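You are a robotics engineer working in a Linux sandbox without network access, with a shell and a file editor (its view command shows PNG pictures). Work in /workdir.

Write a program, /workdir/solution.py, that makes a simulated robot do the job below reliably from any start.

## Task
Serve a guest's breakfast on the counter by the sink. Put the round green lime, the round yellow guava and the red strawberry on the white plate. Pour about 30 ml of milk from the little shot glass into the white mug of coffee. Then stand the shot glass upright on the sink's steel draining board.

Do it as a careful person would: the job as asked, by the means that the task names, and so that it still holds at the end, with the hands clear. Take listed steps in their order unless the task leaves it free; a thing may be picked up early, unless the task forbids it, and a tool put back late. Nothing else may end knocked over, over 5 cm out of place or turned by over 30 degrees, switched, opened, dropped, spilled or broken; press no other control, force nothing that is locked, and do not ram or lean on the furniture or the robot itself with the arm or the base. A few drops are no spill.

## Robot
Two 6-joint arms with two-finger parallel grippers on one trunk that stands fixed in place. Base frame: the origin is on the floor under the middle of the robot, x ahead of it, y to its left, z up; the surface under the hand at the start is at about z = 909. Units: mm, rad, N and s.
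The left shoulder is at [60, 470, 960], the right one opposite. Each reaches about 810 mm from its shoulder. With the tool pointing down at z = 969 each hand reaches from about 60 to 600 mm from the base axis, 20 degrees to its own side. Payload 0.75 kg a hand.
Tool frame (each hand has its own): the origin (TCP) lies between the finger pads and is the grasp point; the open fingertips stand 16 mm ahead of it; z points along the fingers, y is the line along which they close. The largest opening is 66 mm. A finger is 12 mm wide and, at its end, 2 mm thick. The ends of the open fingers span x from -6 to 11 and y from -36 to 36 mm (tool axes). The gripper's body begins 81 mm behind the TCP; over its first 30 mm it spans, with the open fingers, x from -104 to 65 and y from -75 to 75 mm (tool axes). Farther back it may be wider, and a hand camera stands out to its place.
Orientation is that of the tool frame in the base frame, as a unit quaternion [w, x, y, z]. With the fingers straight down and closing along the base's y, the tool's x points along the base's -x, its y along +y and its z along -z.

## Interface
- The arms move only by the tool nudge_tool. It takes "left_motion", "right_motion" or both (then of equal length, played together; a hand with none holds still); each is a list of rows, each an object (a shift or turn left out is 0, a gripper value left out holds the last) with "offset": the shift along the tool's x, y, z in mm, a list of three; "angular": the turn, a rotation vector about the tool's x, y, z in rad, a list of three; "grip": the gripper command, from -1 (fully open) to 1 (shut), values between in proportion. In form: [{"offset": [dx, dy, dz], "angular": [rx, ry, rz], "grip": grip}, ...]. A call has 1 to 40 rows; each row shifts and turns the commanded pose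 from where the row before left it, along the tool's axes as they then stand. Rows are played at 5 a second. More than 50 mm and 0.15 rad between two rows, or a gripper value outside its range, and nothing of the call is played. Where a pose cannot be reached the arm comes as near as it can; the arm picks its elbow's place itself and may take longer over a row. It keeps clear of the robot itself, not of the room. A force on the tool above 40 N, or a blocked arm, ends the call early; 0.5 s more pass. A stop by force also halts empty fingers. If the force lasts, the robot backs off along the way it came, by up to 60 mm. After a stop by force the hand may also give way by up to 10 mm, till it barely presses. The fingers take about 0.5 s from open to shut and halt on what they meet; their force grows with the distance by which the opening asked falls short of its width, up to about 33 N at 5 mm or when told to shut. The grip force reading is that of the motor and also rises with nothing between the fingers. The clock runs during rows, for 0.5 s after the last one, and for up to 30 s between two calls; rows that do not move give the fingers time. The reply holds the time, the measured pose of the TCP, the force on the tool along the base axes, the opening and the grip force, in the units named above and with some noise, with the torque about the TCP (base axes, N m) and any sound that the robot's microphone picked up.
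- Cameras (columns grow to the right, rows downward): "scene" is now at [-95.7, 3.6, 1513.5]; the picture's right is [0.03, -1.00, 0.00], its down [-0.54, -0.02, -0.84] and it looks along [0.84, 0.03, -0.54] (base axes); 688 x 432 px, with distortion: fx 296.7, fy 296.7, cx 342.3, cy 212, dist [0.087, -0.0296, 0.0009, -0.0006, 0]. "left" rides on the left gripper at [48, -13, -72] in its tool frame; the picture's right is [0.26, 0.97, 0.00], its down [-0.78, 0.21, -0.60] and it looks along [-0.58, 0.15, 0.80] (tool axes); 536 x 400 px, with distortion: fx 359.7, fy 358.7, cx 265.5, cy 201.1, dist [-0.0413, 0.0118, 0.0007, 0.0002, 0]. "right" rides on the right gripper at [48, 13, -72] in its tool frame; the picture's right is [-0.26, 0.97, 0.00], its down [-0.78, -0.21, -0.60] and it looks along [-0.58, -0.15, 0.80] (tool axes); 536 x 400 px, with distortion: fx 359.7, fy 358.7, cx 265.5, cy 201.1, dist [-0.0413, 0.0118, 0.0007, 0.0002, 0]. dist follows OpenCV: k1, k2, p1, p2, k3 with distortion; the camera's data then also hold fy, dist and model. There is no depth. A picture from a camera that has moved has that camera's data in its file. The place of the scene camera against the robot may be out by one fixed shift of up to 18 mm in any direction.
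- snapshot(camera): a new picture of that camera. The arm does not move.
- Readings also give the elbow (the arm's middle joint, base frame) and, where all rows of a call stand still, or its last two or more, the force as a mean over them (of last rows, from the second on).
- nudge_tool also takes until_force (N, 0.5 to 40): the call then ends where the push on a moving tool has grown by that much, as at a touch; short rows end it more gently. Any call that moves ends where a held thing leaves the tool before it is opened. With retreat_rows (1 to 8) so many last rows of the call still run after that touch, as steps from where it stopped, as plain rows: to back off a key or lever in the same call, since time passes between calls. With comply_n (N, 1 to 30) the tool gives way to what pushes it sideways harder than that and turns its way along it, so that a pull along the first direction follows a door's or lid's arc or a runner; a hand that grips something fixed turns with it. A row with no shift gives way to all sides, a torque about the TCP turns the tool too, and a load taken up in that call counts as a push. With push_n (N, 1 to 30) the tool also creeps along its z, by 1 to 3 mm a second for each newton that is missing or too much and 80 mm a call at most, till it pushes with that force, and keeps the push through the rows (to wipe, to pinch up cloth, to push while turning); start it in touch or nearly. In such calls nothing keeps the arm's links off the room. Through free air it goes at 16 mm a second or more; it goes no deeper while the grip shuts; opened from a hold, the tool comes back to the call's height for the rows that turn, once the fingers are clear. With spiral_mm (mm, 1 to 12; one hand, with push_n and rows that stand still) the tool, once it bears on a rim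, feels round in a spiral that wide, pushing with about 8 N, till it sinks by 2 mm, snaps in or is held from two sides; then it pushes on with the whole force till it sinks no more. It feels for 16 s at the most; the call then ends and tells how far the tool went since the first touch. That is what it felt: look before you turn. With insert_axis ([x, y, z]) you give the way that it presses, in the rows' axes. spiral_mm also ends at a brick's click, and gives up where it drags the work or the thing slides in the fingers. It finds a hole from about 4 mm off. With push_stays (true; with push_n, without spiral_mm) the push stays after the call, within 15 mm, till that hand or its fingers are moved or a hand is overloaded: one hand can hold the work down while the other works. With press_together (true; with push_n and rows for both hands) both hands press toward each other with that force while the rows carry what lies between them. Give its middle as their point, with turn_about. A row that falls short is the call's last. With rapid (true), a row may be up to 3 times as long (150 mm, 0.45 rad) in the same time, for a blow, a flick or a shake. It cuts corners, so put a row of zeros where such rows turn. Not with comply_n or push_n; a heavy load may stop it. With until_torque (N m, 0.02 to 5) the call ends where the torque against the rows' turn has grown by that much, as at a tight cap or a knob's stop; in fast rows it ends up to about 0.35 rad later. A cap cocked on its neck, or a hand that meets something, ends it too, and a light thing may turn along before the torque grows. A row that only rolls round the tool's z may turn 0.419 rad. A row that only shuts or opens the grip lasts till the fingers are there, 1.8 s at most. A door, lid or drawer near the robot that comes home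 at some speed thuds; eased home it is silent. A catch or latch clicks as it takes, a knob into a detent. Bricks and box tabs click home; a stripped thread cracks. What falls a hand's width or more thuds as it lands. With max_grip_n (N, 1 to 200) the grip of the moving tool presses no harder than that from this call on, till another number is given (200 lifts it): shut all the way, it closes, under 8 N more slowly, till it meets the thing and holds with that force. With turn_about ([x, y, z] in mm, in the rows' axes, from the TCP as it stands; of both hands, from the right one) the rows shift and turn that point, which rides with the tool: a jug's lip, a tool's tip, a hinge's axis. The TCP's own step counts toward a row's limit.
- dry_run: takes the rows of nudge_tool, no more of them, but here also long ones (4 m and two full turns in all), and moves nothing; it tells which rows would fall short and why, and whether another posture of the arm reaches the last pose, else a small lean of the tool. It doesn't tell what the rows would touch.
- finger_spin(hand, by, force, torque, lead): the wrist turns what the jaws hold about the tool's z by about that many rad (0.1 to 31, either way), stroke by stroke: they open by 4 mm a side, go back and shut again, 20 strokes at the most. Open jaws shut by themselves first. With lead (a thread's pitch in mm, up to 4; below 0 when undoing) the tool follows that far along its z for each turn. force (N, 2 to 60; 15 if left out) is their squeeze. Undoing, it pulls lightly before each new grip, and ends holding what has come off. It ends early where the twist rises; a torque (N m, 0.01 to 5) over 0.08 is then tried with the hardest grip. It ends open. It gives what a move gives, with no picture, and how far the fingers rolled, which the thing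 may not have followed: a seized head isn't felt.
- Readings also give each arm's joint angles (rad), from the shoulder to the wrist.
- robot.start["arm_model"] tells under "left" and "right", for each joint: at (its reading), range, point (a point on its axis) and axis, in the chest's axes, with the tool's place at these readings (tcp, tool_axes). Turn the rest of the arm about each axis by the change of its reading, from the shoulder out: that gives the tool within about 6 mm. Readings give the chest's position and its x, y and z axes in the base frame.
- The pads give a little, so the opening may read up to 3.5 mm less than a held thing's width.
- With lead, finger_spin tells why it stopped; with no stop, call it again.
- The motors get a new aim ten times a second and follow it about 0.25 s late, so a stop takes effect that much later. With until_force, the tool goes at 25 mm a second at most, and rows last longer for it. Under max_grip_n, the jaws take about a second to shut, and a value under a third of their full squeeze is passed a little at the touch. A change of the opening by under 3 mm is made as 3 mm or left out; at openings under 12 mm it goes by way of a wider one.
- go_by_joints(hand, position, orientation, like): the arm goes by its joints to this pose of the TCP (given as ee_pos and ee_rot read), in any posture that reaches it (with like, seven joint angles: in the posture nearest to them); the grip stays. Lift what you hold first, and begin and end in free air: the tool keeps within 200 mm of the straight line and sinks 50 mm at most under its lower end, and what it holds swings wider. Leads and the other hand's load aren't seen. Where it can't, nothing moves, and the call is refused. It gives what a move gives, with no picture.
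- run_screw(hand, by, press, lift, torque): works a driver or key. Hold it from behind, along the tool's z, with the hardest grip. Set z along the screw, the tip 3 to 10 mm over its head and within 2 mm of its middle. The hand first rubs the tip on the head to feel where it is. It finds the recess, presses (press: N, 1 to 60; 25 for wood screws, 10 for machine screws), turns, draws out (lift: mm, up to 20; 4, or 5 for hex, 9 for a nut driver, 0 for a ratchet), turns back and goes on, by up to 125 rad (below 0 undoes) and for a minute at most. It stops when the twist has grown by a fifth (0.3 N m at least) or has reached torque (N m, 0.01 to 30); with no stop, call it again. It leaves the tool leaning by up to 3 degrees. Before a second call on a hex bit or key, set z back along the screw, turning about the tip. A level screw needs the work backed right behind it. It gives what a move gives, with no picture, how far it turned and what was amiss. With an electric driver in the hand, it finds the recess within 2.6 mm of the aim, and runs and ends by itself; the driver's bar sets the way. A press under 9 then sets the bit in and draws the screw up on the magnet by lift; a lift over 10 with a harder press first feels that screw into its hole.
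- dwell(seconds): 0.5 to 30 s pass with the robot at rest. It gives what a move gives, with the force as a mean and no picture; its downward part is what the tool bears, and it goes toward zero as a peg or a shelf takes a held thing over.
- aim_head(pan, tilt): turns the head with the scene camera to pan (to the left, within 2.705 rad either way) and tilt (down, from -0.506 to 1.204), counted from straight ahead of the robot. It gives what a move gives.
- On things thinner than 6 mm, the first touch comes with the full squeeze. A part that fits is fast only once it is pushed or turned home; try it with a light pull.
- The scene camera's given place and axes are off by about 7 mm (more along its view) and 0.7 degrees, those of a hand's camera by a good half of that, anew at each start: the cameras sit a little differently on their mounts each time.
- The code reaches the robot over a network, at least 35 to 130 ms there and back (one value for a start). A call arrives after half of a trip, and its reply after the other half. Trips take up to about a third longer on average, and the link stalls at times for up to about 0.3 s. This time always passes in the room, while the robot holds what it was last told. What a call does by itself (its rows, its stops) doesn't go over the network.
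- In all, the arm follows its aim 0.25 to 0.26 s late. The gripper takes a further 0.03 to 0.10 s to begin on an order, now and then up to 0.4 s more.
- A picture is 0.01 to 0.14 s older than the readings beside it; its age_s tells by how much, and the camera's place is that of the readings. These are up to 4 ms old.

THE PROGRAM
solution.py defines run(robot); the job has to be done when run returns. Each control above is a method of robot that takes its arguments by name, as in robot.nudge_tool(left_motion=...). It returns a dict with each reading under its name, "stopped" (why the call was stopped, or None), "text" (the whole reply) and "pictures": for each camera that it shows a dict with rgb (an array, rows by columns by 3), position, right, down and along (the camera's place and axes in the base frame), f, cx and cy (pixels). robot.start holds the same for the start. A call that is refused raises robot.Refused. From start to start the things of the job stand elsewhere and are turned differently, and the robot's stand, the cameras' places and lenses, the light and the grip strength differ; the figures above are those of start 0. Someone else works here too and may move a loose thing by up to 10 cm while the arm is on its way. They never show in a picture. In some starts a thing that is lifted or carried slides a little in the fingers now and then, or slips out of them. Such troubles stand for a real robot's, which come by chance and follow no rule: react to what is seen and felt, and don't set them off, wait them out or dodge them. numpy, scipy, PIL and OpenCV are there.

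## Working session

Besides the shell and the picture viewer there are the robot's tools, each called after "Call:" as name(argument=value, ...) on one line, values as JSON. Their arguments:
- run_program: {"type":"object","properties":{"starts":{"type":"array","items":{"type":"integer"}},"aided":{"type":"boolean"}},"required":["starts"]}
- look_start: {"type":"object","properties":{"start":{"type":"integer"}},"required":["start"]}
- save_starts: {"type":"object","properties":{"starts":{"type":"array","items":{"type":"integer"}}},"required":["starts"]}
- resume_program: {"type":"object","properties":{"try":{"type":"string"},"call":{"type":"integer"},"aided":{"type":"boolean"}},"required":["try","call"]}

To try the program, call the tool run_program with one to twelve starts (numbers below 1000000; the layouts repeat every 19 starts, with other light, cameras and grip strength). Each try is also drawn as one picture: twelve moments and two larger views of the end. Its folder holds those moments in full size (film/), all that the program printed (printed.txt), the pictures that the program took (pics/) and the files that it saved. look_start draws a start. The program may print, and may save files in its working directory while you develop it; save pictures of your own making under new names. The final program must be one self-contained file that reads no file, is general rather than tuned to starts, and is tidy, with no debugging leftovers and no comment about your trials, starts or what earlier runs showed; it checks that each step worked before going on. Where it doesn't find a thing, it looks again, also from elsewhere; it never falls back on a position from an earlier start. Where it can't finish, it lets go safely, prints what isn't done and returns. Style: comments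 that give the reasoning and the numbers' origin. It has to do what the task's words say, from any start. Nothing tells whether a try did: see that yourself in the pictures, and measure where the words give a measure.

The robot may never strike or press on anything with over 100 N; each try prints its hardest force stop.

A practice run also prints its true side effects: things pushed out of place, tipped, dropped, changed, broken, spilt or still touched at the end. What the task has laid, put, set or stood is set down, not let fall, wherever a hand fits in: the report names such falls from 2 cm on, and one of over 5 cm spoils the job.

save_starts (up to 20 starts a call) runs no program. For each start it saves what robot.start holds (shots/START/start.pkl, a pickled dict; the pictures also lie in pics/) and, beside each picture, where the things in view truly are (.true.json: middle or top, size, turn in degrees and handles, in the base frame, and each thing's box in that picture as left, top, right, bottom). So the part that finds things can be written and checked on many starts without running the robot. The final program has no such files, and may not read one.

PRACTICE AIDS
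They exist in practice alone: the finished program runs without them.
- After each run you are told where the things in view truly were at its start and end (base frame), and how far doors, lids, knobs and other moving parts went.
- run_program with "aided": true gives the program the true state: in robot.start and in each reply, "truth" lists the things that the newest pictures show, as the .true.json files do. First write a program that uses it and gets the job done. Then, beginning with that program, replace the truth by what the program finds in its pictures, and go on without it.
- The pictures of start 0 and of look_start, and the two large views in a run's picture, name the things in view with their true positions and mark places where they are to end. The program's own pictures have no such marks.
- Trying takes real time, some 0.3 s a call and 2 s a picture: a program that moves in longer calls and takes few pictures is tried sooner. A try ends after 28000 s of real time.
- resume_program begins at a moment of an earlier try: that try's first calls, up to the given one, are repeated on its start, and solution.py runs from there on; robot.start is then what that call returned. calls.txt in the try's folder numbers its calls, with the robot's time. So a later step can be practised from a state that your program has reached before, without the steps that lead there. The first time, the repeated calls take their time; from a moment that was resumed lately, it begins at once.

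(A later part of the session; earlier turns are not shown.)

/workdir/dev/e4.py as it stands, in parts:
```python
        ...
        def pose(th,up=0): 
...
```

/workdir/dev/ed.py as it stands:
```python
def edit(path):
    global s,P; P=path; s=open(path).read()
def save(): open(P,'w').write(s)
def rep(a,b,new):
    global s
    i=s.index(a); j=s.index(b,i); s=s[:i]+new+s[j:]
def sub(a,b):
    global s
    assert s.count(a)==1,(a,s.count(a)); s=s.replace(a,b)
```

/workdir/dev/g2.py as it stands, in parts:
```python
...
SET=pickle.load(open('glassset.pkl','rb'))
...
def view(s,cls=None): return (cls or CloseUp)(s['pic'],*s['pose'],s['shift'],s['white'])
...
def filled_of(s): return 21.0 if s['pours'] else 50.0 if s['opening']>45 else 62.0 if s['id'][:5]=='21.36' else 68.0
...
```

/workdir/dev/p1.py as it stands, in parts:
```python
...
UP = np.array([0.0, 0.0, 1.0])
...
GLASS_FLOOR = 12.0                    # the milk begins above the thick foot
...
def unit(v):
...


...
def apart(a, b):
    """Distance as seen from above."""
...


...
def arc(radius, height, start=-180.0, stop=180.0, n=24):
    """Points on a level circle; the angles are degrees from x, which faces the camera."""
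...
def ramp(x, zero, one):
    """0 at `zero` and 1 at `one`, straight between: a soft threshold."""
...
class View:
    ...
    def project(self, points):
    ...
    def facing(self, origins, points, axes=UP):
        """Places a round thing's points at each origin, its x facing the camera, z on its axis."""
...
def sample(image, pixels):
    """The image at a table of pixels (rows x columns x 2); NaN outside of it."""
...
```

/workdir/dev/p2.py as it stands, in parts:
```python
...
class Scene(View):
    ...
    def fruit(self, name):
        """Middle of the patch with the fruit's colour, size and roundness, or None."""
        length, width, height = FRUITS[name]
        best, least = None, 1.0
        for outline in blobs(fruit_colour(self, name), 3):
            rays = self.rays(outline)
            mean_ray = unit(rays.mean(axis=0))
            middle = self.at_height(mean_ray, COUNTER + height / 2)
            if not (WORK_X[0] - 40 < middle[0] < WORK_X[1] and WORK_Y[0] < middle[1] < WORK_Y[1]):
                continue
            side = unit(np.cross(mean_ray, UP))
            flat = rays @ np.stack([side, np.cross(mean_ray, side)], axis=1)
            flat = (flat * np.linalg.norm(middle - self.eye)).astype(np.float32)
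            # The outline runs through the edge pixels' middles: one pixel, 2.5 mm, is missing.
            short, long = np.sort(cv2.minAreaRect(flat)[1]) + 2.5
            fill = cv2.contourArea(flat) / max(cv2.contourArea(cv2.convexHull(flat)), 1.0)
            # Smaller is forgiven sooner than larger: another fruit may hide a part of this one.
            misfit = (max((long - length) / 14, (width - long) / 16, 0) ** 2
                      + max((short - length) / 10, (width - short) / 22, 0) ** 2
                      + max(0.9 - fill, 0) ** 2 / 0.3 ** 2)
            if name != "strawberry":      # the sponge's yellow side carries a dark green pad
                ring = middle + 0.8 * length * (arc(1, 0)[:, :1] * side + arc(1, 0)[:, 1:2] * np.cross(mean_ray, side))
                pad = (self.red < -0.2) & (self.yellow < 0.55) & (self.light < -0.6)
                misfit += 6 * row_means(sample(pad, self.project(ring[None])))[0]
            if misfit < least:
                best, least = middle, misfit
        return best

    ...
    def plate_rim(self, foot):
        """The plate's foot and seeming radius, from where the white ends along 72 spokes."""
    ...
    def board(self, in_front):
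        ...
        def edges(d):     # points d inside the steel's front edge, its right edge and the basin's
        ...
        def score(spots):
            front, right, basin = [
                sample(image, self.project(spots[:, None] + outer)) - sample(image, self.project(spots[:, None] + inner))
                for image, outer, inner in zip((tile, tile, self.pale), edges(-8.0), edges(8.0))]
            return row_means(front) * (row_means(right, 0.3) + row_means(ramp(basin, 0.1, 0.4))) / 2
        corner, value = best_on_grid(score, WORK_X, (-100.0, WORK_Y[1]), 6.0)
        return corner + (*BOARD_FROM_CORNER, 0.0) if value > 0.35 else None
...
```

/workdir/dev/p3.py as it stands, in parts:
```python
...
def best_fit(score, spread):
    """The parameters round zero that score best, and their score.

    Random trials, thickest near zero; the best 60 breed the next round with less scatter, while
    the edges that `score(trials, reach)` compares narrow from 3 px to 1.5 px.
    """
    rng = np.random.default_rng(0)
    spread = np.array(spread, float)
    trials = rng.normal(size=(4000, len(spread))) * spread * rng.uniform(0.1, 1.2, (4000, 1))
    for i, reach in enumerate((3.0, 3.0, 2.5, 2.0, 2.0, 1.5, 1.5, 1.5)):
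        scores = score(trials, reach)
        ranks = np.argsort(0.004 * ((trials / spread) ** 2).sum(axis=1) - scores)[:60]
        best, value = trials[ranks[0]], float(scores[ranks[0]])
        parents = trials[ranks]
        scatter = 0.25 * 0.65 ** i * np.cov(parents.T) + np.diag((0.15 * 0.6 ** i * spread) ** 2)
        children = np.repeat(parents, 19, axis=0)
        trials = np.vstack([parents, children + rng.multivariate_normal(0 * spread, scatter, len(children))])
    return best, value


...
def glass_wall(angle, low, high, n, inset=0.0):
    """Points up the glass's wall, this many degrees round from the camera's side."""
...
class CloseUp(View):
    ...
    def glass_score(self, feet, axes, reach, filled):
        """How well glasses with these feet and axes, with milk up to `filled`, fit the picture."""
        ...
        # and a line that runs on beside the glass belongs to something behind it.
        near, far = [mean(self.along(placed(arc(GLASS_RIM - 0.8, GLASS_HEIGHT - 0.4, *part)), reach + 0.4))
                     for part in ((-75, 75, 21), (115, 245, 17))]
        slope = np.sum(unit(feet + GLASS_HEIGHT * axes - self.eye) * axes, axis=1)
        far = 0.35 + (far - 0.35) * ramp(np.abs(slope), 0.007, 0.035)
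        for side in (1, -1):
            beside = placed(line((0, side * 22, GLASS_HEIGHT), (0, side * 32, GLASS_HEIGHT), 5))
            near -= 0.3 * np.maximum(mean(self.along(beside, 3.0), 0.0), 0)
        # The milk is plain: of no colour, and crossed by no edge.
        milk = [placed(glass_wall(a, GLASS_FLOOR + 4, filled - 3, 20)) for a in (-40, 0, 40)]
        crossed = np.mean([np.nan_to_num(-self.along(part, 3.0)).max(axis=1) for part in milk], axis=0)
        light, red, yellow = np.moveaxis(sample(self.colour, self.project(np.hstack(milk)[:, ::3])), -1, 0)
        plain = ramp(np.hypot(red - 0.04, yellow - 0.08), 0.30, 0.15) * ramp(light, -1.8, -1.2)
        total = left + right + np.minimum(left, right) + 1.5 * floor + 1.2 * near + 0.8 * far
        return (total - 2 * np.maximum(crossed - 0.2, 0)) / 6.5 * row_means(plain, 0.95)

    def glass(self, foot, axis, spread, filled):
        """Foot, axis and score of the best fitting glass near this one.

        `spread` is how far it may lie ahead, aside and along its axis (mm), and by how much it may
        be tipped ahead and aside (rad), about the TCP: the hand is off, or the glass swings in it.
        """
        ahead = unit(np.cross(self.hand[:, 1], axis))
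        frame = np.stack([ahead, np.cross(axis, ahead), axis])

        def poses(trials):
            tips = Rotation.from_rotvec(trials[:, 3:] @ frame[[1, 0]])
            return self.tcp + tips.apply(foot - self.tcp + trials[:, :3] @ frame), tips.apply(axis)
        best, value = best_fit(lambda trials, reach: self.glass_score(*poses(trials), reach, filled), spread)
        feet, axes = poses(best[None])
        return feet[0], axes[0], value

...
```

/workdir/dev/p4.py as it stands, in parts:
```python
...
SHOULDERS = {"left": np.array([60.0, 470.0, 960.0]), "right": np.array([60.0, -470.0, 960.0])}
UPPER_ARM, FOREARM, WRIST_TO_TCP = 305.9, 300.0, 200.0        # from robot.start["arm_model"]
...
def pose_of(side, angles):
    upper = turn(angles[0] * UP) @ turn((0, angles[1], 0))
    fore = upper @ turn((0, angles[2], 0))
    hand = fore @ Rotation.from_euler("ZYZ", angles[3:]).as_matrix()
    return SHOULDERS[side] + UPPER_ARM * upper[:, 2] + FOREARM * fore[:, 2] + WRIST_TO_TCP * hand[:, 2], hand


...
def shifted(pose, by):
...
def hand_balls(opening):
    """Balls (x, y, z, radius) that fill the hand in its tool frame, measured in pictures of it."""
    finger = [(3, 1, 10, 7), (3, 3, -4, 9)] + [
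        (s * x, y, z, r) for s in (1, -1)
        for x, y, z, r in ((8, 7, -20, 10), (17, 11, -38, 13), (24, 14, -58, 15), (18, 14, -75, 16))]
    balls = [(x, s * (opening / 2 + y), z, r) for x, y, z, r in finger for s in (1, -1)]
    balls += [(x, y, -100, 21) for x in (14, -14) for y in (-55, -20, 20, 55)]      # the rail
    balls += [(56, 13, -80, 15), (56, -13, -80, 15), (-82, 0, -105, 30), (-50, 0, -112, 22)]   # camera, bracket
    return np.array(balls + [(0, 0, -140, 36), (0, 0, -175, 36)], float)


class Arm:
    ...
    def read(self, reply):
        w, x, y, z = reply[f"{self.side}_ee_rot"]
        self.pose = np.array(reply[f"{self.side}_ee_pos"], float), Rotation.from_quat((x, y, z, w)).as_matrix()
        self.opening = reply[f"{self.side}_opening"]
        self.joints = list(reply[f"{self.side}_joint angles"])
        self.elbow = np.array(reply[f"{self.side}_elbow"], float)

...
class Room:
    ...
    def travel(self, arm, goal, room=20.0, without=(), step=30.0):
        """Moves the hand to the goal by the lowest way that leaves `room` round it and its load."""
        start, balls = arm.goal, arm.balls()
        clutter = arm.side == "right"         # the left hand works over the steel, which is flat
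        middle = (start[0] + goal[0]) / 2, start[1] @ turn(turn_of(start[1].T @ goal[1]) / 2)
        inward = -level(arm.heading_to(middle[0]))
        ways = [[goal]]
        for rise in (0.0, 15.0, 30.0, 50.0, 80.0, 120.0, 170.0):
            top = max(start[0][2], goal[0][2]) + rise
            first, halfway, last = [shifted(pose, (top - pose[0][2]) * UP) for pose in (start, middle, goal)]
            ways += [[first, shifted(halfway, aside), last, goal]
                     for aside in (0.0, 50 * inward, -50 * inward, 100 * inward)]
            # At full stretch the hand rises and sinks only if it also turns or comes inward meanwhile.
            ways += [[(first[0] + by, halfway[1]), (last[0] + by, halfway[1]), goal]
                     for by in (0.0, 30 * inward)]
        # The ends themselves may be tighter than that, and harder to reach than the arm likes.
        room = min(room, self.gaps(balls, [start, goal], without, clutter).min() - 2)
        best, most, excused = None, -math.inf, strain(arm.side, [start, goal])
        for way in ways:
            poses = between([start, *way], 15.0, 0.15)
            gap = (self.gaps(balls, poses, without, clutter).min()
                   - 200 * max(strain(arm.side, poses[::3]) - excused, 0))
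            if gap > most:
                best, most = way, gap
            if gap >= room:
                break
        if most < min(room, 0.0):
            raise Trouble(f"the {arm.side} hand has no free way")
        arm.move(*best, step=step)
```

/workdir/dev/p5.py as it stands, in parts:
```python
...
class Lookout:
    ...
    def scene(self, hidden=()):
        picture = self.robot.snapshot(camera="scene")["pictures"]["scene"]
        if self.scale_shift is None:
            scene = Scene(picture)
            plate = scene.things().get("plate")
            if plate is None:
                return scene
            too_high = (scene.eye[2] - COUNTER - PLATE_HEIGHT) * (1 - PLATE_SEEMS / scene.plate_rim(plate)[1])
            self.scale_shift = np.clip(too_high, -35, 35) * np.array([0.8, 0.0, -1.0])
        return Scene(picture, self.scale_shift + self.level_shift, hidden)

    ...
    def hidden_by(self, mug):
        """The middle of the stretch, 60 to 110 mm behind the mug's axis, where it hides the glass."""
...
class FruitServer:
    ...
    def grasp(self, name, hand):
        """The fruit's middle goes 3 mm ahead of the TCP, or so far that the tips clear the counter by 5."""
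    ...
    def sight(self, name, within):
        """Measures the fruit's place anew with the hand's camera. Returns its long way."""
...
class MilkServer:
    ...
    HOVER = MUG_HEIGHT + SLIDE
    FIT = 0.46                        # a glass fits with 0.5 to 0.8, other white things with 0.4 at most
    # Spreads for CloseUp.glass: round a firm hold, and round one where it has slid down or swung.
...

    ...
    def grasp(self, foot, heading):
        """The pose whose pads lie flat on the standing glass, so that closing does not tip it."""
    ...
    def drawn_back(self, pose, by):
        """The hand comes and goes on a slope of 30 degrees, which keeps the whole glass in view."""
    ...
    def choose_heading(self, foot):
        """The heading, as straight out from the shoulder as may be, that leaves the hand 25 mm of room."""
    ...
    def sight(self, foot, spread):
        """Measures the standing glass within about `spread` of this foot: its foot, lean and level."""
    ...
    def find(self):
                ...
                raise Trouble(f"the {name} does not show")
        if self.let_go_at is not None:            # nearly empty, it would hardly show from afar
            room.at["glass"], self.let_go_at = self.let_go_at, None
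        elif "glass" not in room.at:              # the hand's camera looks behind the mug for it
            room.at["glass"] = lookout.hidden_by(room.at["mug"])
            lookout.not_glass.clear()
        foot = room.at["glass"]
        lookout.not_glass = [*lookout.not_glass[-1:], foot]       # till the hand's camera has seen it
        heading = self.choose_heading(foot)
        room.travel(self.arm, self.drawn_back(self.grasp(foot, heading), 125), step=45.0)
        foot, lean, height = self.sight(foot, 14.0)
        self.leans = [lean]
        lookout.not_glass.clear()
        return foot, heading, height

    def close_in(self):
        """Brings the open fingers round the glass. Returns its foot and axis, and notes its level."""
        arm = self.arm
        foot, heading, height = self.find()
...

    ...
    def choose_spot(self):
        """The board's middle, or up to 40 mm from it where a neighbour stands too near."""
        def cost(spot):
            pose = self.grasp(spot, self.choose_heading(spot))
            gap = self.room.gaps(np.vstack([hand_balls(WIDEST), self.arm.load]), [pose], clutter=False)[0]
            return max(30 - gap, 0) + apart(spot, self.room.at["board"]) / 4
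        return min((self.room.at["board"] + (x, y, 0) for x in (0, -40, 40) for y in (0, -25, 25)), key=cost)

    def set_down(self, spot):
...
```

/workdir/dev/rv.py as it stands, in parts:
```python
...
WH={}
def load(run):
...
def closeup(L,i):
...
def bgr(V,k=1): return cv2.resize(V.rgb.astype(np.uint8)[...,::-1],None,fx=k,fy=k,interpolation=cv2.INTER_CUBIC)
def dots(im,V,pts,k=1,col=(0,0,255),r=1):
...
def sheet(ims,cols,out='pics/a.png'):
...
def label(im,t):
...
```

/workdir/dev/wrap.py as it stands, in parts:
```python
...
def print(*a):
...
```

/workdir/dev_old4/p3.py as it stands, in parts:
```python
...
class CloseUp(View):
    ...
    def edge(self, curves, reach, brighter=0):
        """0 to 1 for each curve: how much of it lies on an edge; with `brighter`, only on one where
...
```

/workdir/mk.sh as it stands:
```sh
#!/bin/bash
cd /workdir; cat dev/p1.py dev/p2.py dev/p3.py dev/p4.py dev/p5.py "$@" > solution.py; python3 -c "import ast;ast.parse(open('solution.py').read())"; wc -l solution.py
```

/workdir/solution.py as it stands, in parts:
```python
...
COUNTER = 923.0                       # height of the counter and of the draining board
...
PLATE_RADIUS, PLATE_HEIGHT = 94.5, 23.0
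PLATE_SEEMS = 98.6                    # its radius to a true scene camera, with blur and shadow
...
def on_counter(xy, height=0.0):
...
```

```bash
cd /workdir && for s in 7 4 10; do echo == $s; cut -c1-150 runs/036_start$s/notes.txt | grep -v "scene mug" | head -48; done
```

```text
== 7
  4 survey bo [25,-13] pl [26,-6] mu [24,-9] gl [21,-12] li [29,-8] gu [25,-9] st [27,-10]
  6 glass err [-0.7,0.5] -2.7 tool o+89 y-13 h-64 sw+0-4 fit 0.78 tilt 0 level 68.5
  8 glass err [-3.1,-0.3] 0.6 tool o+45 y-4 h-19 sw-0+0 fit 0.75 tilt 0 level 67.5
 10 glass err [-1.3,-3.1] -0.3 tool o+3 y-2 h-0 sw+1-0 fit 0.79 tilt 0 level 69.25
 11 grip left 0 35.0 tcp [417.7,206.7,976.7] off [2.2,-1.6,0.5] F [-6.0,4.0,0.0]
 12 grip left 0 34.6 tcp [418.0,206.5,976.8] off [2.5,-1.8,0.6] F [-4.0,3.0,3.0]
 14 glass err [-1.8,-2.6] -0.1 tool o-1 y+1 h-1 sw+2+0 fit 0.79 tilt 0
 14 glass err [-1.8,-2.6] -0.1 tool o-1 y+1 h-1 sw+2+0 fit 0.79 tilt 0 level 70.25
 17 glass err [-0.5,-3.1] -2.9 tool o+0 y+2 h-1 sw+2+1 fit 0.62 tilt 1
 17 glass err [-0.5,-3.3] -3.0 tool o+0 y+2 h-1 sw+1+1 fit 0.62 tilt 1 level 68.75
 24 grip left 43 42.5 tcp [449.4,124.1,968.7] off [-1.2,0.5,-4.4] F [2.0,1.0,6.0]
 26 PLACED [90.9,15.2,-4.0]
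 29 scene glass [31.9,0.7]
 31 scene glass [33.9,3.4]
 33 scene glass [12.8,-2.8]
 34 survey bo [14,-8] pl [16,-1] mu [17,-4] li [19,-3] gu [15,-3] st [17,-4]
 36 glass err [-1.7,-1.2] -7.0 tool o+110 y-12 h-64 sw-1-2 fit 0.48 tilt 0 level 68.75
 38 glass err [-2.7,-1.8] -3.7 tool o+45 y-1 h-19 sw+3-2 fit 0.46 tilt 0
 38 PRINT Trying again with the glass: it is not where it was.
 43 scene glass [33.1,-0.1]
 45 scene glass [32.4,1.7]
 47 scene glass [25.9,-1.1]
 48 survey bo [15,-8] pl [16,-1] mu [16,-4] li [19,-3] gu [15,-3] st [17,-5]
 50 glass err [-2.3,-0.8] -7.5 tool o+109 y-13 h-64 sw+1-0 fit 0.49 tilt 0 level 69.5
 52 glass err [-2.2,-5.0] -6.5 tool o+52 y-1 h-19 sw-1+1 fit 0.44 tilt 0
 52 PRINT Trying again with the glass: it is not where it was.
 57 scene glass [31.9,0.7]
 59 scene glass [32.4,1.7]
 61 scene glass [12.6,-2.8]
 62 survey bo [15,-8] pl [16,-1] mu [15,-5] li [20,-3] gu [14,-3] st [17,-5]
 64 glass err [-1.2,-1.1] -4.6 tool o+106 y-13 h-62 sw+0-2 fit 0.56 tilt 0 level 68.5
 66 glass err [-3.6,0.7] 0.1 tool o+42 y-4 h-18 sw+1+1 fit 0.47 tilt 0 level 66.75
 73 glass err [-2.0,-3.0] -1.5 tool o+4 y+1 h+1 sw+2-0 fit 0.47 tilt 0 level 69.5
 80 glass err [-2.0,-3.9] -1.4 tool o+1 y+0 h+3 sw-0-1 fit 0.49 tilt 0 level 69.25
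 81 grip left 0 35.5 tcp [449.7,124.9,970.0] off [-0.8,0.7,-4.0] F [1.0,0.0,-0.0]
 82 grip left 0 35.0 tcp [449.4,124.0,970.8] off [-1.1,-0.2,-3.2] F [9.0,-6.0,-0.0]
 84 glass err [-1.7,-3.8] -1.1 tool o+1 y-0 h+4 sw+2-1 fit 0.56 tilt 0
 84 glass err [-2.4,-2.1] -1.6 tool o-1 y-0 h+4 sw+3-0 fit 0.58 tilt 0 level 70.0
 86 glass err [-1.9,-5.0] 2.2 tool o+0 y-1 h+4 sw+2+1 fit 0.68 tilt 3
 86 glass err [-1.9,-5.0] 2.2 tool o+0 y-1 h+4 sw+2+1 fit 0.68 tilt 3 level 69.75
 90 LIP along -14.7 across -12.3 up 26.4 read-true [-3.0,-4.8,1.9] tilt read 73.2 true 75
 92 tip -49.1 1 5.0 tilt 73.4 mug err [17.5,1.3]
 93 glass err [-2.1,-4.8] 2.8 tool o+0 y-0 h+4 sw+3+1 fit 0.70 tilt 4
 93 glass err [-2.2,-4.8] 2.8 tool o+0 y-0 h+4 sw+3+1 fit 0.70 tilt 4 level 31.0
 96 glass err [-1.3,-4.7] 3.5 tool o-0 y-1 h+4 sw+3+0 fit 0.70 tilt 4
 96 glass err [-1.4,-4.7] 3.5 tool o-0 y-1 h+4 sw+3+0 fit 0.70 tilt 4 level 31.0
101 grip left 43 43.0 tcp [469.8,325.9,970.5] off [-0.1,0.9,-2.5] F [0.0,-1.0,4.0]
104 glass err [-2.5,-5.9] 5.3 tool o+64 y-3 h-35 sw+6+2 fit 0.72 tilt 0 level 32.0
== 4
  5 survey bo [8,-3] pl [4,-7] mu [8,-9] gl [12,-5] li [6,-12] gu [4,-11] st [3,-11]
  7 glass err [-4.6,-12.5] 8.8 tool o+101 y-19 h-58 sw+3-3 fit 0.76 tilt 0 level 68.75
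  9 glass err [-9.9,-15.0] 9.2 tool o+40 y-7 h-26 sw+1-1 fit 0.86 tilt 0 level 69.25
 11 glass err [-10.9,-15.1] 7.9 tool o+0 y-1 h-1 sw+0-1 fit 0.77 tilt 0 level 69.25
 12 grip left 0 35.1 tcp [377.6,61.8,986.0] off [0.5,-1.4,1.5] F [-6.0,8.0,0.0]
 13 grip left 0 34.8 tcp [377.4,61.6,985.9] off [0.3,-1.6,1.4] F [-5.0,11.0,-1.0]
 15 glass err [-9.6,-13.8] 7.6 tool o-3 y+0 h-2 sw+1+0 fit 0.71 tilt 1
 15 glass err [-9.6,-13.8] 7.6 tool o-3 y+0 h-2 sw+1+0 fit 0.71 tilt 1 level 69.25
 18 glass err [-6.5,-8.6] -1.7 tool o-3 y-1 h-2 sw+1+0 fit 0.67 tilt 2
 18 glass err [-6.7,-8.3] -1.8 tool o-4 y-1 h-2 sw+0+0 fit 0.67 tilt 2 level 70.0
 26 grip left 43 42.6 tcp [504.7,-21.1,972.7] off [2.1,2.5,-7.1] F [-3.0,4.0,3.0]
 28 PLACED [96.6,-6.4,-4.0]
 31 scene glass [5.8,-15.0]
 33 scene glass [7.9,-18.9]
 35 scene glass [10.0,-14.3]
 36 survey bo [-1,-8] pl [-6,-13] mu [1,-16] li [-3,-17] gu [-6,-16] st [-7,-16]
 38 glass err [-2.5,-6.9] -2.7 tool o+110 y+4 h-62 sw-0-4 fit 0.64 tilt 0 level 68.5
 40 glass err [-5.9,-9.2] -0.3 tool o+44 y-6 h-19 sw+1-1 fit 0.61 tilt 0 level 69.0
 47 glass err [-7.6,-10.2] 1.1 tool o+1 y-1 h+8 sw+3-1 fit 0.62 tilt 0 level 69.5
 50 glass err [-7.0,-9.8] 1.9 tool o+0 y+1 h+0 sw+1+0 fit 0.66 tilt 0 level 69.5
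 51 grip left 0 33.8 tcp [499.3,-22.8,977.1] off [-1.4,0.2,0.6] F [6.0,-6.0,0.0]
 52 grip left 0 33.4 tcp [499.3,-22.8,977.3] off [-1.4,0.2,0.8] F [13.0,-12.0,0.0]
 54 glass err [-6.5,-8.8] 1.6 tool o-0 y+0 h+0 sw+1-1 fit 0.67 tilt 1
 54 glass err [-6.5,-8.9] 1.6 tool o-0 y+0 h+0 sw+1-0 fit 0.67 tilt 1 level 69.75
 57 glass err [-6.8,-10.4] 7.4 tool o+0 y+1 h+0 sw+1-1 fit 0.66 tilt 3
 57 glass err [-6.8,-10.4] 7.4 tool o+0 y+1 h-0 sw+2-1 fit 0.66 tilt 3 level 69.5
 61 glass err [-5.9,-10.2] 7.5 tool o+0 y+0 h-0 sw+1-1 fit 0.61 tilt 4
 61 glass err [-5.9,-10.2] 7.5 tool o-0 y+0 h-0 sw+2-1 fit 0.62 tilt 4 level 69.5
 65 LIP along -9.5 across 1.2 up 22.8 read-true [-8.2,-10.6,6.5] tilt read 72.8 true 73
 67 tip -55.3 1 5.0 tilt 73.1 mug err [2.6,-15.7]
 68 glass err [-5.9,-10.6] 6.8 tool o+0 y+0 h-0 sw+1-1 fit 0.70 tilt 4
 68 glass err [-6.0,-10.5] 6.9 tool o+0 y+0 h-0 sw+1-1 fit 0.70 tilt 4 level 34.25
 75 glass err [-6.2,-10.6] 7.6 tool o+0 y+0 h-0 sw+2-1 fit 0.65 tilt 4
 75 glass err [-7.2,-9.7] 8.8 tool o-1 y+0 h+1 sw+3-1 fit 0.66 tilt 4 level 34.5
 79 LIP along -8.0 across -0.9 up 21.9 read-true [-8.3,-11.4,5.5] tilt read 75.2 true 76
 81 tip -55.3 1 5.0 tilt 75.5 mug err [2.6,-15.7]
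 82 glass err [-5.7,-10.3] 6.3 tool o+0 y+1 h-0 sw+2-1 fit 0.68 tilt 4
 82 glass err [-5.7,-10.3] 6.3 tool o+0 y+1 h-0 sw+2-1 fit 0.68 tilt 4 level 28.25
 85 glass err [-2.9,-10.4] 7.2 tool o+2 y+1 h-0 sw+0-1 fit 0.76 tilt 4
 85 glass err [-2.9,-10.4] 7.2 tool o+2 y+1 h-0 sw+0-1 fit 0.76 tilt 4 level 27.75
 90 grip left 41 41.2 tcp [506.7,226.0,978.7] off [0.7,0.3,-1.8] F [2.0,-0.0,7.0]
 93 glass err [-2.5,-14.0] 10.8 tool o+70 y-0 h-38 sw+3+0 fit 0.67 tilt 0 level 28.75
 93 PRINT 30.8 True
== 10
  4 survey bo [5,-2] pl [10,-1] mu [10,-3] gl [3,-4] li [13,-2] gu [14,-3] st [15,-3]
  6 glass err [0.2,-2.6] 8.0 tool o+104 y-1 h-60 sw+3-2 fit 0.74 tilt 0 level 68.75
  8 glass err [-1.0,-4.0] 6.6 tool o+44 y-3 h-28 sw-1+1 fit 0.81 tilt 0 level 68.5
 10 glass err [-2.1,-4.1] 5.2 tool o-0 y-1 h-1 sw+2+1 fit 0.71 tilt 0 level 69.5
 11 grip left 0 34.6 tcp [454.6,202.5,982.6] off [0.2,-1.3,0.5] F [-9.0,7.0,1.0]
 12 grip left 0 33.8 tcp [455.0,202.8,982.7] off [0.6,-1.0,0.6] F [-6.0,5.0,0.0]
 14 glass err [-2.2,-3.3] 5.6 tool o-3 y+0 h-1 sw+2+1 fit 0.73 tilt 0
 14 glass err [-2.4,-3.2] 5.6 tool o-3 y+0 h-1 sw+2+1 fit 0.73 tilt 0 level 70.5
 17 glass err [-0.7,-0.3] 0.3 tool o-4 y+0 h-2 sw+1+1 fit 0.70 tilt 1
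 17 glass err [-0.7,-0.3] 0.3 tool o-4 y+1 h-2 sw+1+1 fit 0.70 tilt 1 level 69.75
 25 grip left 42 41.8 tcp [511.7,108.4,977.7] off [1.0,-0.7,1.1] F [-3.0,1.0,0.0]
 27 PLACED [96.3,15.8,-4.0]
 30 scene glass [22.7,1.6]
 32 scene glass [7.5,-0.7]
 34 scene glass [6.4,1.5]
 35 survey bo [3,-2] pl [8,-1] mu [9,-2] li [11,-2] gu [12,-3] st [13,-3]
 37 glass err [3.3,2.0] 0.1 tool o+109 y+7 h-60 sw+1-0 fit 0.67 tilt 0 level 68.75
 39 glass err [1.6,-0.7] -0.1 tool o+46 y-3 h-23 sw+0+1 fit 0.63 tilt 0 level 69.25
 46 glass err [-0.6,-1.1] 1.4 tool o-1 y-2 h+4 sw+2-1 fit 0.68 tilt 0 level 69.5
 49 glass err [-0.6,-0.8] 1.5 tool o+1 y-1 h+1 sw+1-0 fit 0.70 tilt 0 level 69.5
 50 grip left 0 34.4 tcp [510.0,111.5,978.1] off [-1.6,0.1,1.1] F [11.0,-7.0,0.0]
 51 grip left 0 33.8 tcp [509.9,111.5,978.2] off [-1.7,0.1,1.2] F [12.0,-7.0,0.0]
 53 glass err [0.4,-0.1] 1.6 tool o-0 y+2 h-1 sw+1-1 fit 0.72 tilt 1
 53 glass err [0.3,0.0] 1.6 tool o-0 y+2 h-1 sw+1-1 fit 0.72 tilt 1 level 69.75
 55 glass err [-1.6,-3.9] 5.4 tool o-0 y+1 h-1 sw+1-1 fit 0.71 tilt 2
 55 glass err [-1.6,-4.0] 5.4 tool o-0 y+1 h-1 sw+1-1 fit 0.71 tilt 2 level 70.25
 59 LIP along -10.8 across -7.2 up 25.7 read-true [-3.3,-4.8,4.7] tilt read 72.8 true 74
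 61 tip -45.7 1 5.0 tilt 73.0 mug err [12.8,-0.7]
 62 glass err [-1.8,-3.5] 4.6 tool o+0 y+1 h-1 sw+1-1 fit 0.74 tilt 3
 62 glass err [-1.8,-3.5] 4.6 tool o+0 y+1 h-1 sw+1-1 fit 0.74 tilt 3 level 33.5
 65 glass err [-0.3,-2.2] 5.4 tool o+1 y+0 h-1 sw+0-1 fit 0.68 tilt 3
 65 glass err [-0.2,-2.3] 5.3 tool o+1 y+0 h-1 sw+0-1 fit 0.68 tilt 3 level 33.25
 71 grip left 42 41.6 tcp [513.3,333.1,982.1] off [1.7,-0.3,4.1] F [-2.0,0.0,-2.0]
 74 glass err [-1.2,-1.4] 7.0 tool o+67 y+2 h-39 sw+3-1 fit 0.70 tilt 0 level 34.25
 74 PRINT 27.1 True
```

```bash
cd /workdir && cat > /tmp/v.py <<'EOF'
exec(open('dev/rv.py').read())
L,F=load('36.7'); ims=[]
for f in F:
    if f['kind']=='glass' and f['call']+1 in (6,36,38,52,73,80):
        V=closeup(L,f['call']); im=bgr(V); ft,ax,fit=f['result']
        pts=np.vstack([arc(20,80,n=16),arc(16.5,0,n=12)])
        dots(im,V,V.facing(ft[None],pts,ax)[0]); ims.append(label(im,'%d %.2f'%(f['call']+1,fit)))
sheet(ims,3)
EOF
python3 /tmp/v.py
```

```text
(no output)
```

View /workdir/pics/a.png

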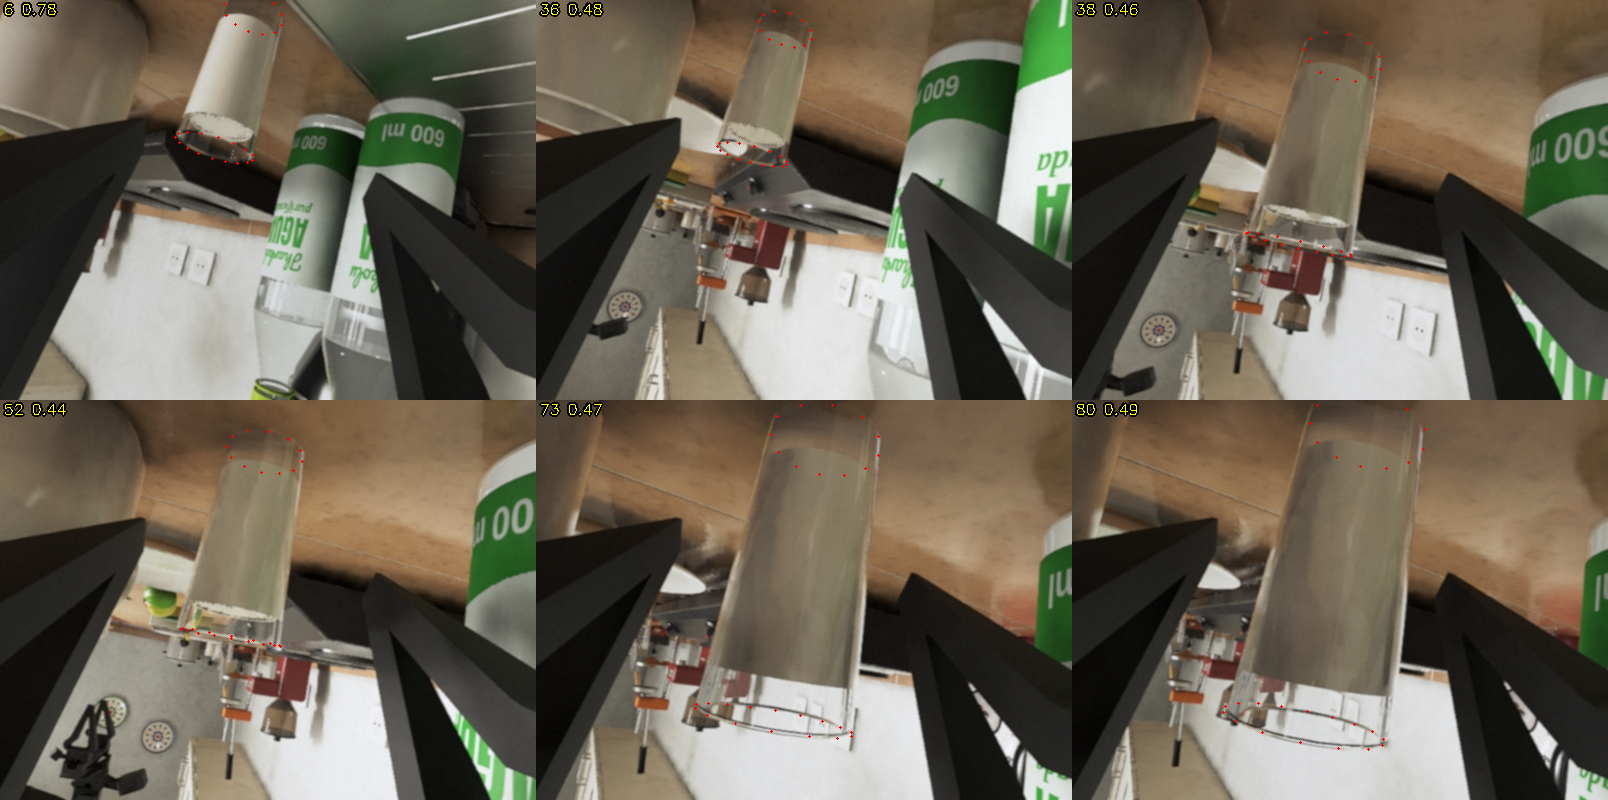

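```bash
cd /workdir && cat dev/t9.py; cat > /tmp/v.py <<'EOF'
exec(open('dev/rv.py').read())
L,F=load('36.7'); print(WH)
for f in F:
    if f['kind']=='glass' and f['call']+1 in (6,36,38,50,52,64,66,73,80,84):
        V=closeup(L,f['call']); ft,ax,fit=f['result']; filled=f['args'][3]
        pts=np.hstack([V.facing(ft[None],glass_wall(a,GLASS_FLOOR+4,filled-3,20),ax[None]) for a in (-40,0,40)])[:,::3]
        light,red,yellow=np.moveaxis(sample(V.colour,V.project(pts)),-1,0)
        plain = ramp(np.hypot(red - 0.04, yellow - 0.08), 0.30, 0.15) * ramp(light, -1.8, -1.2)
        print(f['call']+1,'%.2f'%fit,'light %.2f red %.2f yellow %.2f plain %.2f'%(np.nanmean(light),np.nanmean(red),np.nanmean(yellow),np.nanmean(plain)))
EOF
python3 /tmp/v.py
```

```text
exec(open('dev/g2.py').read())
from multiprocessing import Pool
cv2.setNumThreads(1)
NOT={'15.5:22','15.5:33','15.5:44','15.5:64','15.5:75','21.24:75','21.36:112','25.44:126'}
def job(i):
    s=SET[i]; V,r=fit(s); lev=V.milk_level(r[0],r[1])
    return r,lev,[0]
def ok(s): return s['id'] not in NOT and not (s['id'][:5]=='30.44' and int(s['id'][6:])>30) 
def report(R):
    G=[(r,s) for r,s in zip(R,SET) if ok(s)]
    for held in (0,1):
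        l=np.array([r[1] or 0 for r,s in G if not s['pours'] and (s['opening']<45)==held and s['id'][:5]!='21.36']); m=np.median(l)
        print(' held',held,'level %.2f mad %.2f >1.25: %d >3: %d none %d of %d'%(m,np.median(abs(l-m)),(abs(l-m)>1.25).sum(),(abs(l-m)>3).sum(),(l==0).sum(),len(l)))
    dh=[];ds=[];dl=[]
    for (r,s),(r2,s2) in zip(G,G[1:]):
        if s['id'].split(':')[0]!=s2['id'].split(':')[0] or not 0<int(s2['id'].split(':')[1])-int(s['id'].split(':')[1])<12: continue
        if s['pours']==s2['pours']>0: dl.append(abs((r[1] or 0)-(r2[1] or 0)))
        if max(s['opening'],s2['opening'])<45:
            t=[np.r_[(x[0][0]+45*x[0][1]-y['pose'][0])@y['pose'][1],np.degrees(math.asin(-(x[0][1]@y['pose'][1])[2]))] for x,y in ((r,s),(r2,s2))]; dh.append(abs(t[1]-t[0]))
        elif min(s['opening'],s2['opening'])>45 and apart(r[0][0],r2[0][0])<20: ds.append(np.degrees(np.linalg.norm(r[0][1]-r2[0][1])))
    print(' held steps x y z swing 50/75/90',*np.percentile(dh,[50,75,90],axis=0).round(1),'| standing axis',np.percentile(ds,[50,75,90]).round(1),'| later levels',np.percentile(dl,[50,75,90,97]).round(1))
    print(' fit',np.percentile([r[0][2] for r,s in G],[0,1,5,25,50]).round(2),'false',max(r[0][2] for r,s in zip(R,SET) if s['id'] in NOT).__round__(2))
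if __name__=='__main__':
  if 'old' in sys.argv: report([(s['old'],view(s).milk_level(*s['old'][:2])) for s in SET])
  else:
    with Pool(2) as p: R=p.map(job,range(len(SET)))
    pickle.dump(R,open('glassfit.pkl','wb')); report(R)
    print(' parts',np.median([r[2] for r in R],axis=0).round(2))
{'left': array([221.73123487, 225.        , 231.79808401]), 'right': array([227.35714286, 225.        , 214.82608696])}
6 0.78 light -0.41 red 0.06 yellow 0.16 plain 1.00
36 0.48 light -0.65 red 0.10 yellow 0.25 plain 0.78
38 0.46 light -0.69 red 0.10 yellow 0.25 plain 0.78
50 0.49 light -0.62 red 0.10 yellow 0.26 plain 0.75
52 0.44 light -0.55 red 0.10 yellow 0.25 plain 0.78
64 0.56 light -0.65 red 0.09 yellow 0.24 plain 0.85
66 0.47 light -0.80 red 0.10 yellow 0.24 plain 0.81
73 0.47 light -0.71 red 0.11 yellow 0.24 plain 0.83
80 0.49 light -0.74 red 0.11 yellow 0.24 plain 0.81
84 0.56 light -0.62 red 0.06 yellow 0.16 plain 1.00
84 0.58 light -0.62 red 0.06 yellow 0.16 plain 1.00
```

```bash
cd /workdir && ls -t dev | head -20; cat dev/g2.py; ls -la *.pkl; grep -l "false" dev/*.py
```

```text
x_behind.py
wrap.py
p3.py
p4.py
p5.py
vside.py
x_side.py
x_move.py
brief.sh
p1.py
t9.py
g2.py
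t13.py
t12.py
t11.py
t10.py
v9.py
t8.py
mkglass.py
vzoom.py
exec(open('dev/rv.py').read())
import time,os
SET=pickle.load(open('glassset.pkl','rb'))
BY={s['id']:s for s in SET}
def view(s,cls=None): return (cls or CloseUp)(s['pic'],*s['pose'],s['shift'],s['white'])
def lines_of(V,blur,eps=0.012,wide=3.0):
    colour=np.dstack([V.light,V.red,V.yellow])
    gx,gy=[cv2.Sobel(colour,cv2.CV_32F,*d,scale=1/8) for d in ((1,0),(0,1))]
    xx,xy,yy=[(a*b).sum(axis=2) for a,b in ((gx,gx),(gx,gy),(gy,gy))]
    around=cv2.GaussianBlur(xx+yy,(0,0),wide)*2+eps**2
    return cv2.GaussianBlur(np.dstack([xx-yy,2*xy])/around[...,None],(0,0),blur)
C2=CloseUp
def overlay(V,g,a,t,k=1,lev=None):
    im=bgr(V,k)
    dots(im,V,V.facing(g[None],arc(glass_radius(12)-1,12,-80,80,n=7),a)[0],k,(0,0,255),2)
    dots(im,V,V.facing(g[None],arc(19.2,80,n=14),a)[0],k,(0,0,255),2)
    if lev: dots(im,V,V.facing(g[None],arc(glass_radius(lev)-0.6,lev,-70,70,n=3),a)[0],k,(255,0,0),2)
    return label(im[::-1,::-1][:,140*k:400*k],t)
def filled_of(s): return 21.0 if s['pours'] else 50.0 if s['opening']>45 else 62.0 if s['id'][:5]=='21.36' else 68.0
def fit(s,cls=C2):
    V=view(s,cls); foot,axis,spread=s['args'][:3]
    if s['opening']<45:
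        a=V.glass(foot,axis,(2.0,1.5,4.0,0.06,0.03),filled_of(s)); b=V.glass(foot-12*axis,axis,(3.0,1.5,10.0,0.15,0.03),filled_of(s))
        return V,(b if b[2]>a[2]+0.02 else a)
    return V,V.glass(foot,axis,spread,filled_of(s))
-rw-r--r-- 1 agent agent     54568 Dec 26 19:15 glassfit.pkl
-rw-r--r-- 1 agent agent 243840211 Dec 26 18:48 glassset.pkl
-rw-r--r-- 1 agent agent 183160331 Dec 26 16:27 sceneset.pkl
-rw-r--r-- 1 agent agent      4606 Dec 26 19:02 tiltrows.pkl
dev/t9.py
dev/tmargin.py
```

```bash
cd /workdir && cat > dev/t14.py <<'EOF'
exec(open('dev/g2.py').read())
from multiprocessing import Pool
cv2.setNumThreads(1)
src=open('dev/p3.py').read()
OLD='ramp(np.hypot(red - 0.04, yellow - 0.08), 0.30, 0.15)'
assert OLD in src
VAR={'old':OLD,'new':'ramp(np.hypot(red - 0.05, yellow - 0.12), 0.31, 0.16)'}
CL={}
for k,v in VAR.items():
    ns=dict(globals()); exec(src.replace(OLD,v),ns); CL[k]=ns['CloseUp']
R0=pickle.load(open('glassfit.pkl','rb'))
ST=[i for i,s in enumerate(SET) if s['opening']>45]
def job(i):
    s=SET[i]; foot,axis,spread=s['args'][:3]; out={}
    g=R0[i][0][0]; side=unit(np.cross(UP,unit(np.cross(s['pose'][1][:,1],UP))))
    for k,c in CL.items():
        V=view(s,c); t=V.glass(foot,axis,spread,filled_of(s))[2]; fs=[]
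        if spread[0]>10 and not s['pours']:
            for by in (70*side,-70*side,90*np.cross(side,UP)+60*side,90*np.cross(side,UP)-60*side):
                r=V.glass(foot+by,axis,spread,filled_of(s))
                if apart(r[0],g)>25 and apart(r[0],foot+by)<42: fs.append(r[2])
        out[k]=(t,fs)
    return out
if __name__=='__main__':
    with Pool(2) as p: R=p.map(job,ST)
    for k in VAR:
        t=np.array([r[k][0] for r in R]); f=np.array(sum([r[k][1] for r in R],[])); o=np.argsort(t)[:14]
        print(k,'low true',[(SET[ST[i]]['id'],round(t[i],2)) for i in o]); print('  false',len(f),np.sort(f)[-8:].round(2))
EOF
time OMP_NUM_THREADS=1 python3 dev/t14.py
```

```text
old low true [('15.5:64', np.float64(0.03)), ('15.5:33', np.float64(0.03)), ('21.24:75', np.float64(0.22)), ('15.5:44', np.float64(0.23)), ('21.36:112', np.float64(0.24)), ('15.5:75', np.float64(0.25)), ('15.5:22', np.float64(0.31)), ('30.44:65', np.float64(0.35)), ('25.44:126', np.float64(0.41)), ('30.44:92', np.float64(0.5)), ('30.44:36', np.float64(0.54)), ('30.44:104', np.float64(0.56)), ('32.46:160', np.float64(0.56)), ('30.44:94', np.float64(0.57))]
  false 105 [0.39 0.4  0.4  0.4  0.45 0.45 0.49 0.51]
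new low true [('15.5:33', np.float64(0.11)), ('15.5:64', np.float64(0.12)), ('21.24:75', np.float64(0.22)), ('15.5:75', np.float64(0.23)), ('21.36:112', np.float64(0.24)), ('15.5:44', np.float64(0.25)), ('30.44:65', np.float64(0.36)), ('15.5:22', np.float64(0.37)), ('25.44:126', np.float64(0.41)), ('32.46:160', np.float64(0.48)), ('32.48:118', np.float64(0.49)), ('30.44:92', np.float64(0.5)), ('30.44:36', np.float64(0.53)), ('21.33:111', np.float64(0.53))]
  false 110 [0.39 0.4  0.4  0.41 0.45 0.45 0.49 0.52]
real	1m18.706s
user	2m32.102s
sys	0m2.916s
```

```bash
cd /workdir && sed -i "s/^VAR=.*/VAR={'new':'ramp(np.hypot(red - 0.04, yellow - np.clip(yellow, 0.08, 0.16)), 0.30, 0.15)'}/" dev/t14.py && sed -i 's/round(t\[i\],2)/float(round(t[i],2))/' dev/t14.py && time OMP_NUM_THREADS=1 python3 dev/t14.py
```

```text
new low true [('15.5:33', 0.11), ('15.5:64', 0.12), ('21.24:75', 0.2), ('15.5:44', 0.22), ('21.36:112', 0.24), ('15.5:75', 0.26), ('30.44:65', 0.36), ('15.5:22', 0.38), ('25.44:126', 0.41), ('30.44:92', 0.5), ('30.44:36', 0.53), ('30.44:104', 0.56), ('32.46:160', 0.56), ('30.44:94', 0.57)]
  false 112 [0.38 0.4  0.4  0.4  0.45 0.45 0.49 0.52]
real	0m41.660s
user	1m17.557s
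sys	0m3.687s
```

```bash
cd /workdir && cat > /tmp/e.py <<'EOF'
exec(open('dev/ed.py').read())
edit('dev/p2.py')
sub('''                ring = middle + 0.8 * length * (arc(1, 0)[:, :1] * side + arc(1, 0)[:, 1:2] * np.cross(mean_ray, side))
''','''                ring = middle + arc(0.8 * length, 0)[:, :2] @ plane.T
''')
sub('''            flat = rays @ np.stack([side, np.cross(mean_ray, side)], axis=1)
            flat = (flat * np.linalg.norm(middle - self.eye)).astype(np.float32)
''','''            plane = np.stack([side, np.cross(mean_ray, side)], axis=1)
            flat = (rays @ plane * np.linalg.norm(middle - self.eye)).astype(np.float32)
''')
sub('''            front, right, basin = [
                sample(image, self.project(spots[:, None] + outer)) - sample(image, self.project(spots[:, None] + inner))
                for image, outer, inner in zip((tile, tile, self.pale), edges(-8.0), edges(8.0))]
''','''            front, right, basin = [
                sample(image, self.project(spots[:, None] + outer))
                - sample(image, self.project(spots[:, None] + inner))
                for image, outer, inner in zip((tile, tile, self.pale), edges(-8.0), edges(8.0))]
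''')
save()
edit('dev/p3.py')
sub('''        children = np.repeat(parents, 19, axis=0)
        trials = np.vstack([parents, children + rng.multivariate_normal(0 * spread, scatter, len(children))])
''','''        changes = rng.multivariate_normal(0 * spread, scatter, 19 * len(parents))
        trials = np.vstack([parents, np.repeat(parents, 19, axis=0) + changes])
''')
sub('''        best, value = best_fit(lambda trials, reach: self.glass_score(*poses(trials), reach, filled), spread)
''','''
        def score(trials, reach):
            return self.glass_score(*poses(trials), reach, filled)
        best, value = best_fit(score, spread)
''')
sub('''        # The milk is plain: of no colour, and crossed by no edge.''','''        # The milk is plain: crossed by no edge, and white or, in the shade, yellowish from the tiles.''')
sub('''        plain = ramp(np.hypot(red - 0.04, yellow - 0.08), 0.30, 0.15) * ramp(light, -1.8, -1.2)
''','''        tint = np.hypot(red - 0.04, yellow - np.clip(yellow, 0.08, 0.16))
        plain = ramp(tint, 0.30, 0.15) * ramp(light, -1.8, -1.2)
''')
save()
edit('dev/p4.py')
sub('''    return SHOULDERS[side] + UPPER_ARM * upper[:, 2] + FOREARM * fore[:, 2] + WRIST_TO_TCP * hand[:, 2], hand
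''','''    wrist = SHOULDERS[side] + UPPER_ARM * upper[:, 2] + FOREARM * fore[:, 2]
    return wrist + WRIST_TO_TCP * hand[:, 2], hand
''')
sub('''    balls += [(56, 13, -80, 15), (56, -13, -80, 15), (-82, 0, -105, 30), (-50, 0, -112, 22)]   # camera, bracket
    return np.array(balls + [(0, 0, -140, 36), (0, 0, -175, 36)], float)
''','''    balls += [(56, 13, -80, 15), (56, -13, -80, 15)]                                # the camera
    balls += [(-82, 0, -105, 30), (-50, 0, -112, 22)]                               # the bracket
    return np.array(balls + [(0, 0, -140, 36), (0, 0, -175, 36)], float)            # the wrist
''')
sub('''        self.pose = np.array(reply[f"{self.side}_ee_pos"], float), Rotation.from_quat((x, y, z, w)).as_matrix()
''','''        hand = Rotation.from_quat((x, y, z, w)).as_matrix()
        self.pose = np.array(reply[f"{self.side}_ee_pos"], float), hand
''')
sub('''            first, halfway, last = [shifted(pose, (top - pose[0][2]) * UP) for pose in (start, middle, goal)]
''','''            first, halfway, last = [shifted(p, (top - p[0][2]) * UP) for p in (start, middle, goal)]
''')
save()
edit('dev/p5.py')
sub('''            too_high = (scene.eye[2] - COUNTER - PLATE_HEIGHT) * (1 - PLATE_SEEMS / scene.plate_rim(plate)[1])
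''','''            above = scene.eye[2] - COUNTER - PLATE_HEIGHT
            too_high = above * (1 - PLATE_SEEMS / scene.plate_rim(plate)[1])
            # The camera is off mostly along its view, which also goes 0.8 mm ahead for each mm down.
''')
sub('''        return min((self.room.at["board"] + (x, y, 0) for x in (0, -40, 40) for y in (0, -25, 25)), key=cost)
''','''        return min((board + (x, y, 0) for x in (0, -40, 40) for y in (0, -25, 25)), key=cost)
''')
sub('''        """The board's middle, or up to 40 mm from it where a neighbour stands too near."""
''','''        """The board's middle, or up to 40 mm from it where a neighbour stands too near."""
        board = self.room.at["board"]

''')
sub('''apart(spot, self.room.at["board"]) / 4''','''apart(spot, board) / 4''')
rep('''        if self.let_go_at is not None:            # nearly''','''    def close_in(self):''','''        if self.let_go_at is not None:            # nearly empty, it would hardly show from afar
            room.at["glass"], self.let_go_at = self.let_go_at, None
        shows = "glass" in room.at
        if not shows:                             # the hand's camera looks behind the mug for it
            room.at["glass"] = lookout.hidden_by(room.at["mug"])
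        foot = room.at["glass"]
        # The spot counts as ruled out till the hand's camera has seen the glass there.
        lookout.not_glass = [*lookout.not_glass[-1:], foot] if shows else []
        heading = self.choose_heading(foot)
        room.travel(self.arm, self.drawn_back(self.grasp(foot, heading), 125), step=45.0)
        foot, lean, height = self.sight(foot, 14.0)
        self.leans, lookout.not_glass = [lean], []
        if not shows:                             # a guess tells nothing of the scene camera's error
            room.at["glass"] = on_counter(foot)
        return foot, heading, height

''')
sub('''other white things with 0.4 at most''','''other white things seldom with over 0.4''')
save()
EOF
python3 /tmp/e.py; ./mk.sh; awk 'length>106{print FILENAME":"FNR": "length": "$0}' dev/p[1-5].py; grep -n -i "trial\|debug\|start \|starts\|run[s ]" solution.py | cut -c1-140; python3 dev/tsim.py 1 0
```

```text
1650 solution.py
dev/p2.py:123: 108:         whiteness = sample(self.light - 2 * self.red - self.yellow, pixels) + 0 * sample(self.white, pixels)
dev/p3.py:118: 107:         near, far = [mean(self.along(placed(arc(GLASS_RIM - 0.8, GLASS_HEIGHT - 0.4, *part)), reach + 0.4))
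dev/p3.py:128: 107:         light, red, yellow = np.moveaxis(sample(self.colour, self.project(np.hstack(milk)[:, ::3])), -1, 0)
dev/p5.py:165: 108:         """The fruit's middle goes 3 mm ahead of the TCP, or so far that the tips clear the counter by 5."""
dev/p5.py:339: 109:     FIT = 0.46                        # a glass fits with 0.5 to 0.8, other white things seldom with over 0.4
dev/p5.py:418: 107:         """The heading, as straight out from the shoulder as may be, that leaves the hand 25 mm of room."""
dev/p5.py:506: 108:         return abs(from_pads @ self.axis) < 12 and from_pads @ outward < 8 and abs(swing) < math.radians(16)
dev/p5.py:603: 107:         return self.lookout.past(self.arm).mug(round_about(self.room.at["mug"]), self.room.at.get("plate"))
92:    a = np.radians(np.linspace(start, stop, n, endpoint=stop - start < 360))
270:            # The outline runs through the edge pixels' middles: one pixel, 2.5 mm, is missing.
468:    Random trials, thickest near zero; the best 60 breed the next round with less scatter, while
469:    the edges that `score(trials, reach)` compares narrow from 3 px to 1.5 px.
473:    trials = rng.normal(size=(4000, len(spread))) * spread * rng.uniform(0.1, 1.2, (4000, 1))
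475:        scores = score(trials, reach)
476:        ranks = np.argsort(0.004 * ((trials / spread) ** 2).sum(axis=1) - scores)[:60]
477:        best, value = trials[ranks[0]], float(scores[ranks[0]])
478:        parents = trials[ranks]
481:        trials = np.vstack([parents, np.repeat(parents, 19, axis=0) + changes])
538:        """For each piece, from 1 where an edge runs along it to -1 where one crosses it."""
577:        # and a line that runs on beside the glass belongs to something behind it.
603:        def poses(trials):
604:            tips = Rotation.from_rotvec(trials[:, 3:] @ frame[[1, 0]])
605:            return self.tcp + tips.apply(foot - self.tcp + trials[:, :3] @ frame), tips.apply(axis)
607:        def score(trials, reach):
608:            return self.glass_score(*poses(trials), reach, filled)
986:            if self.room.clutter is None:     # at the start both hands are high above everything
1502:        # The lip goes past the mug's middle, since the first milk runs back along the steep wall.
1558:        arm.wait(0.8)                 # the stream runs dry
6  ['hover strain 0.18 short -2']
10  ['lime place strain 0.18 short -2']
17  ['glass gap 7']
```

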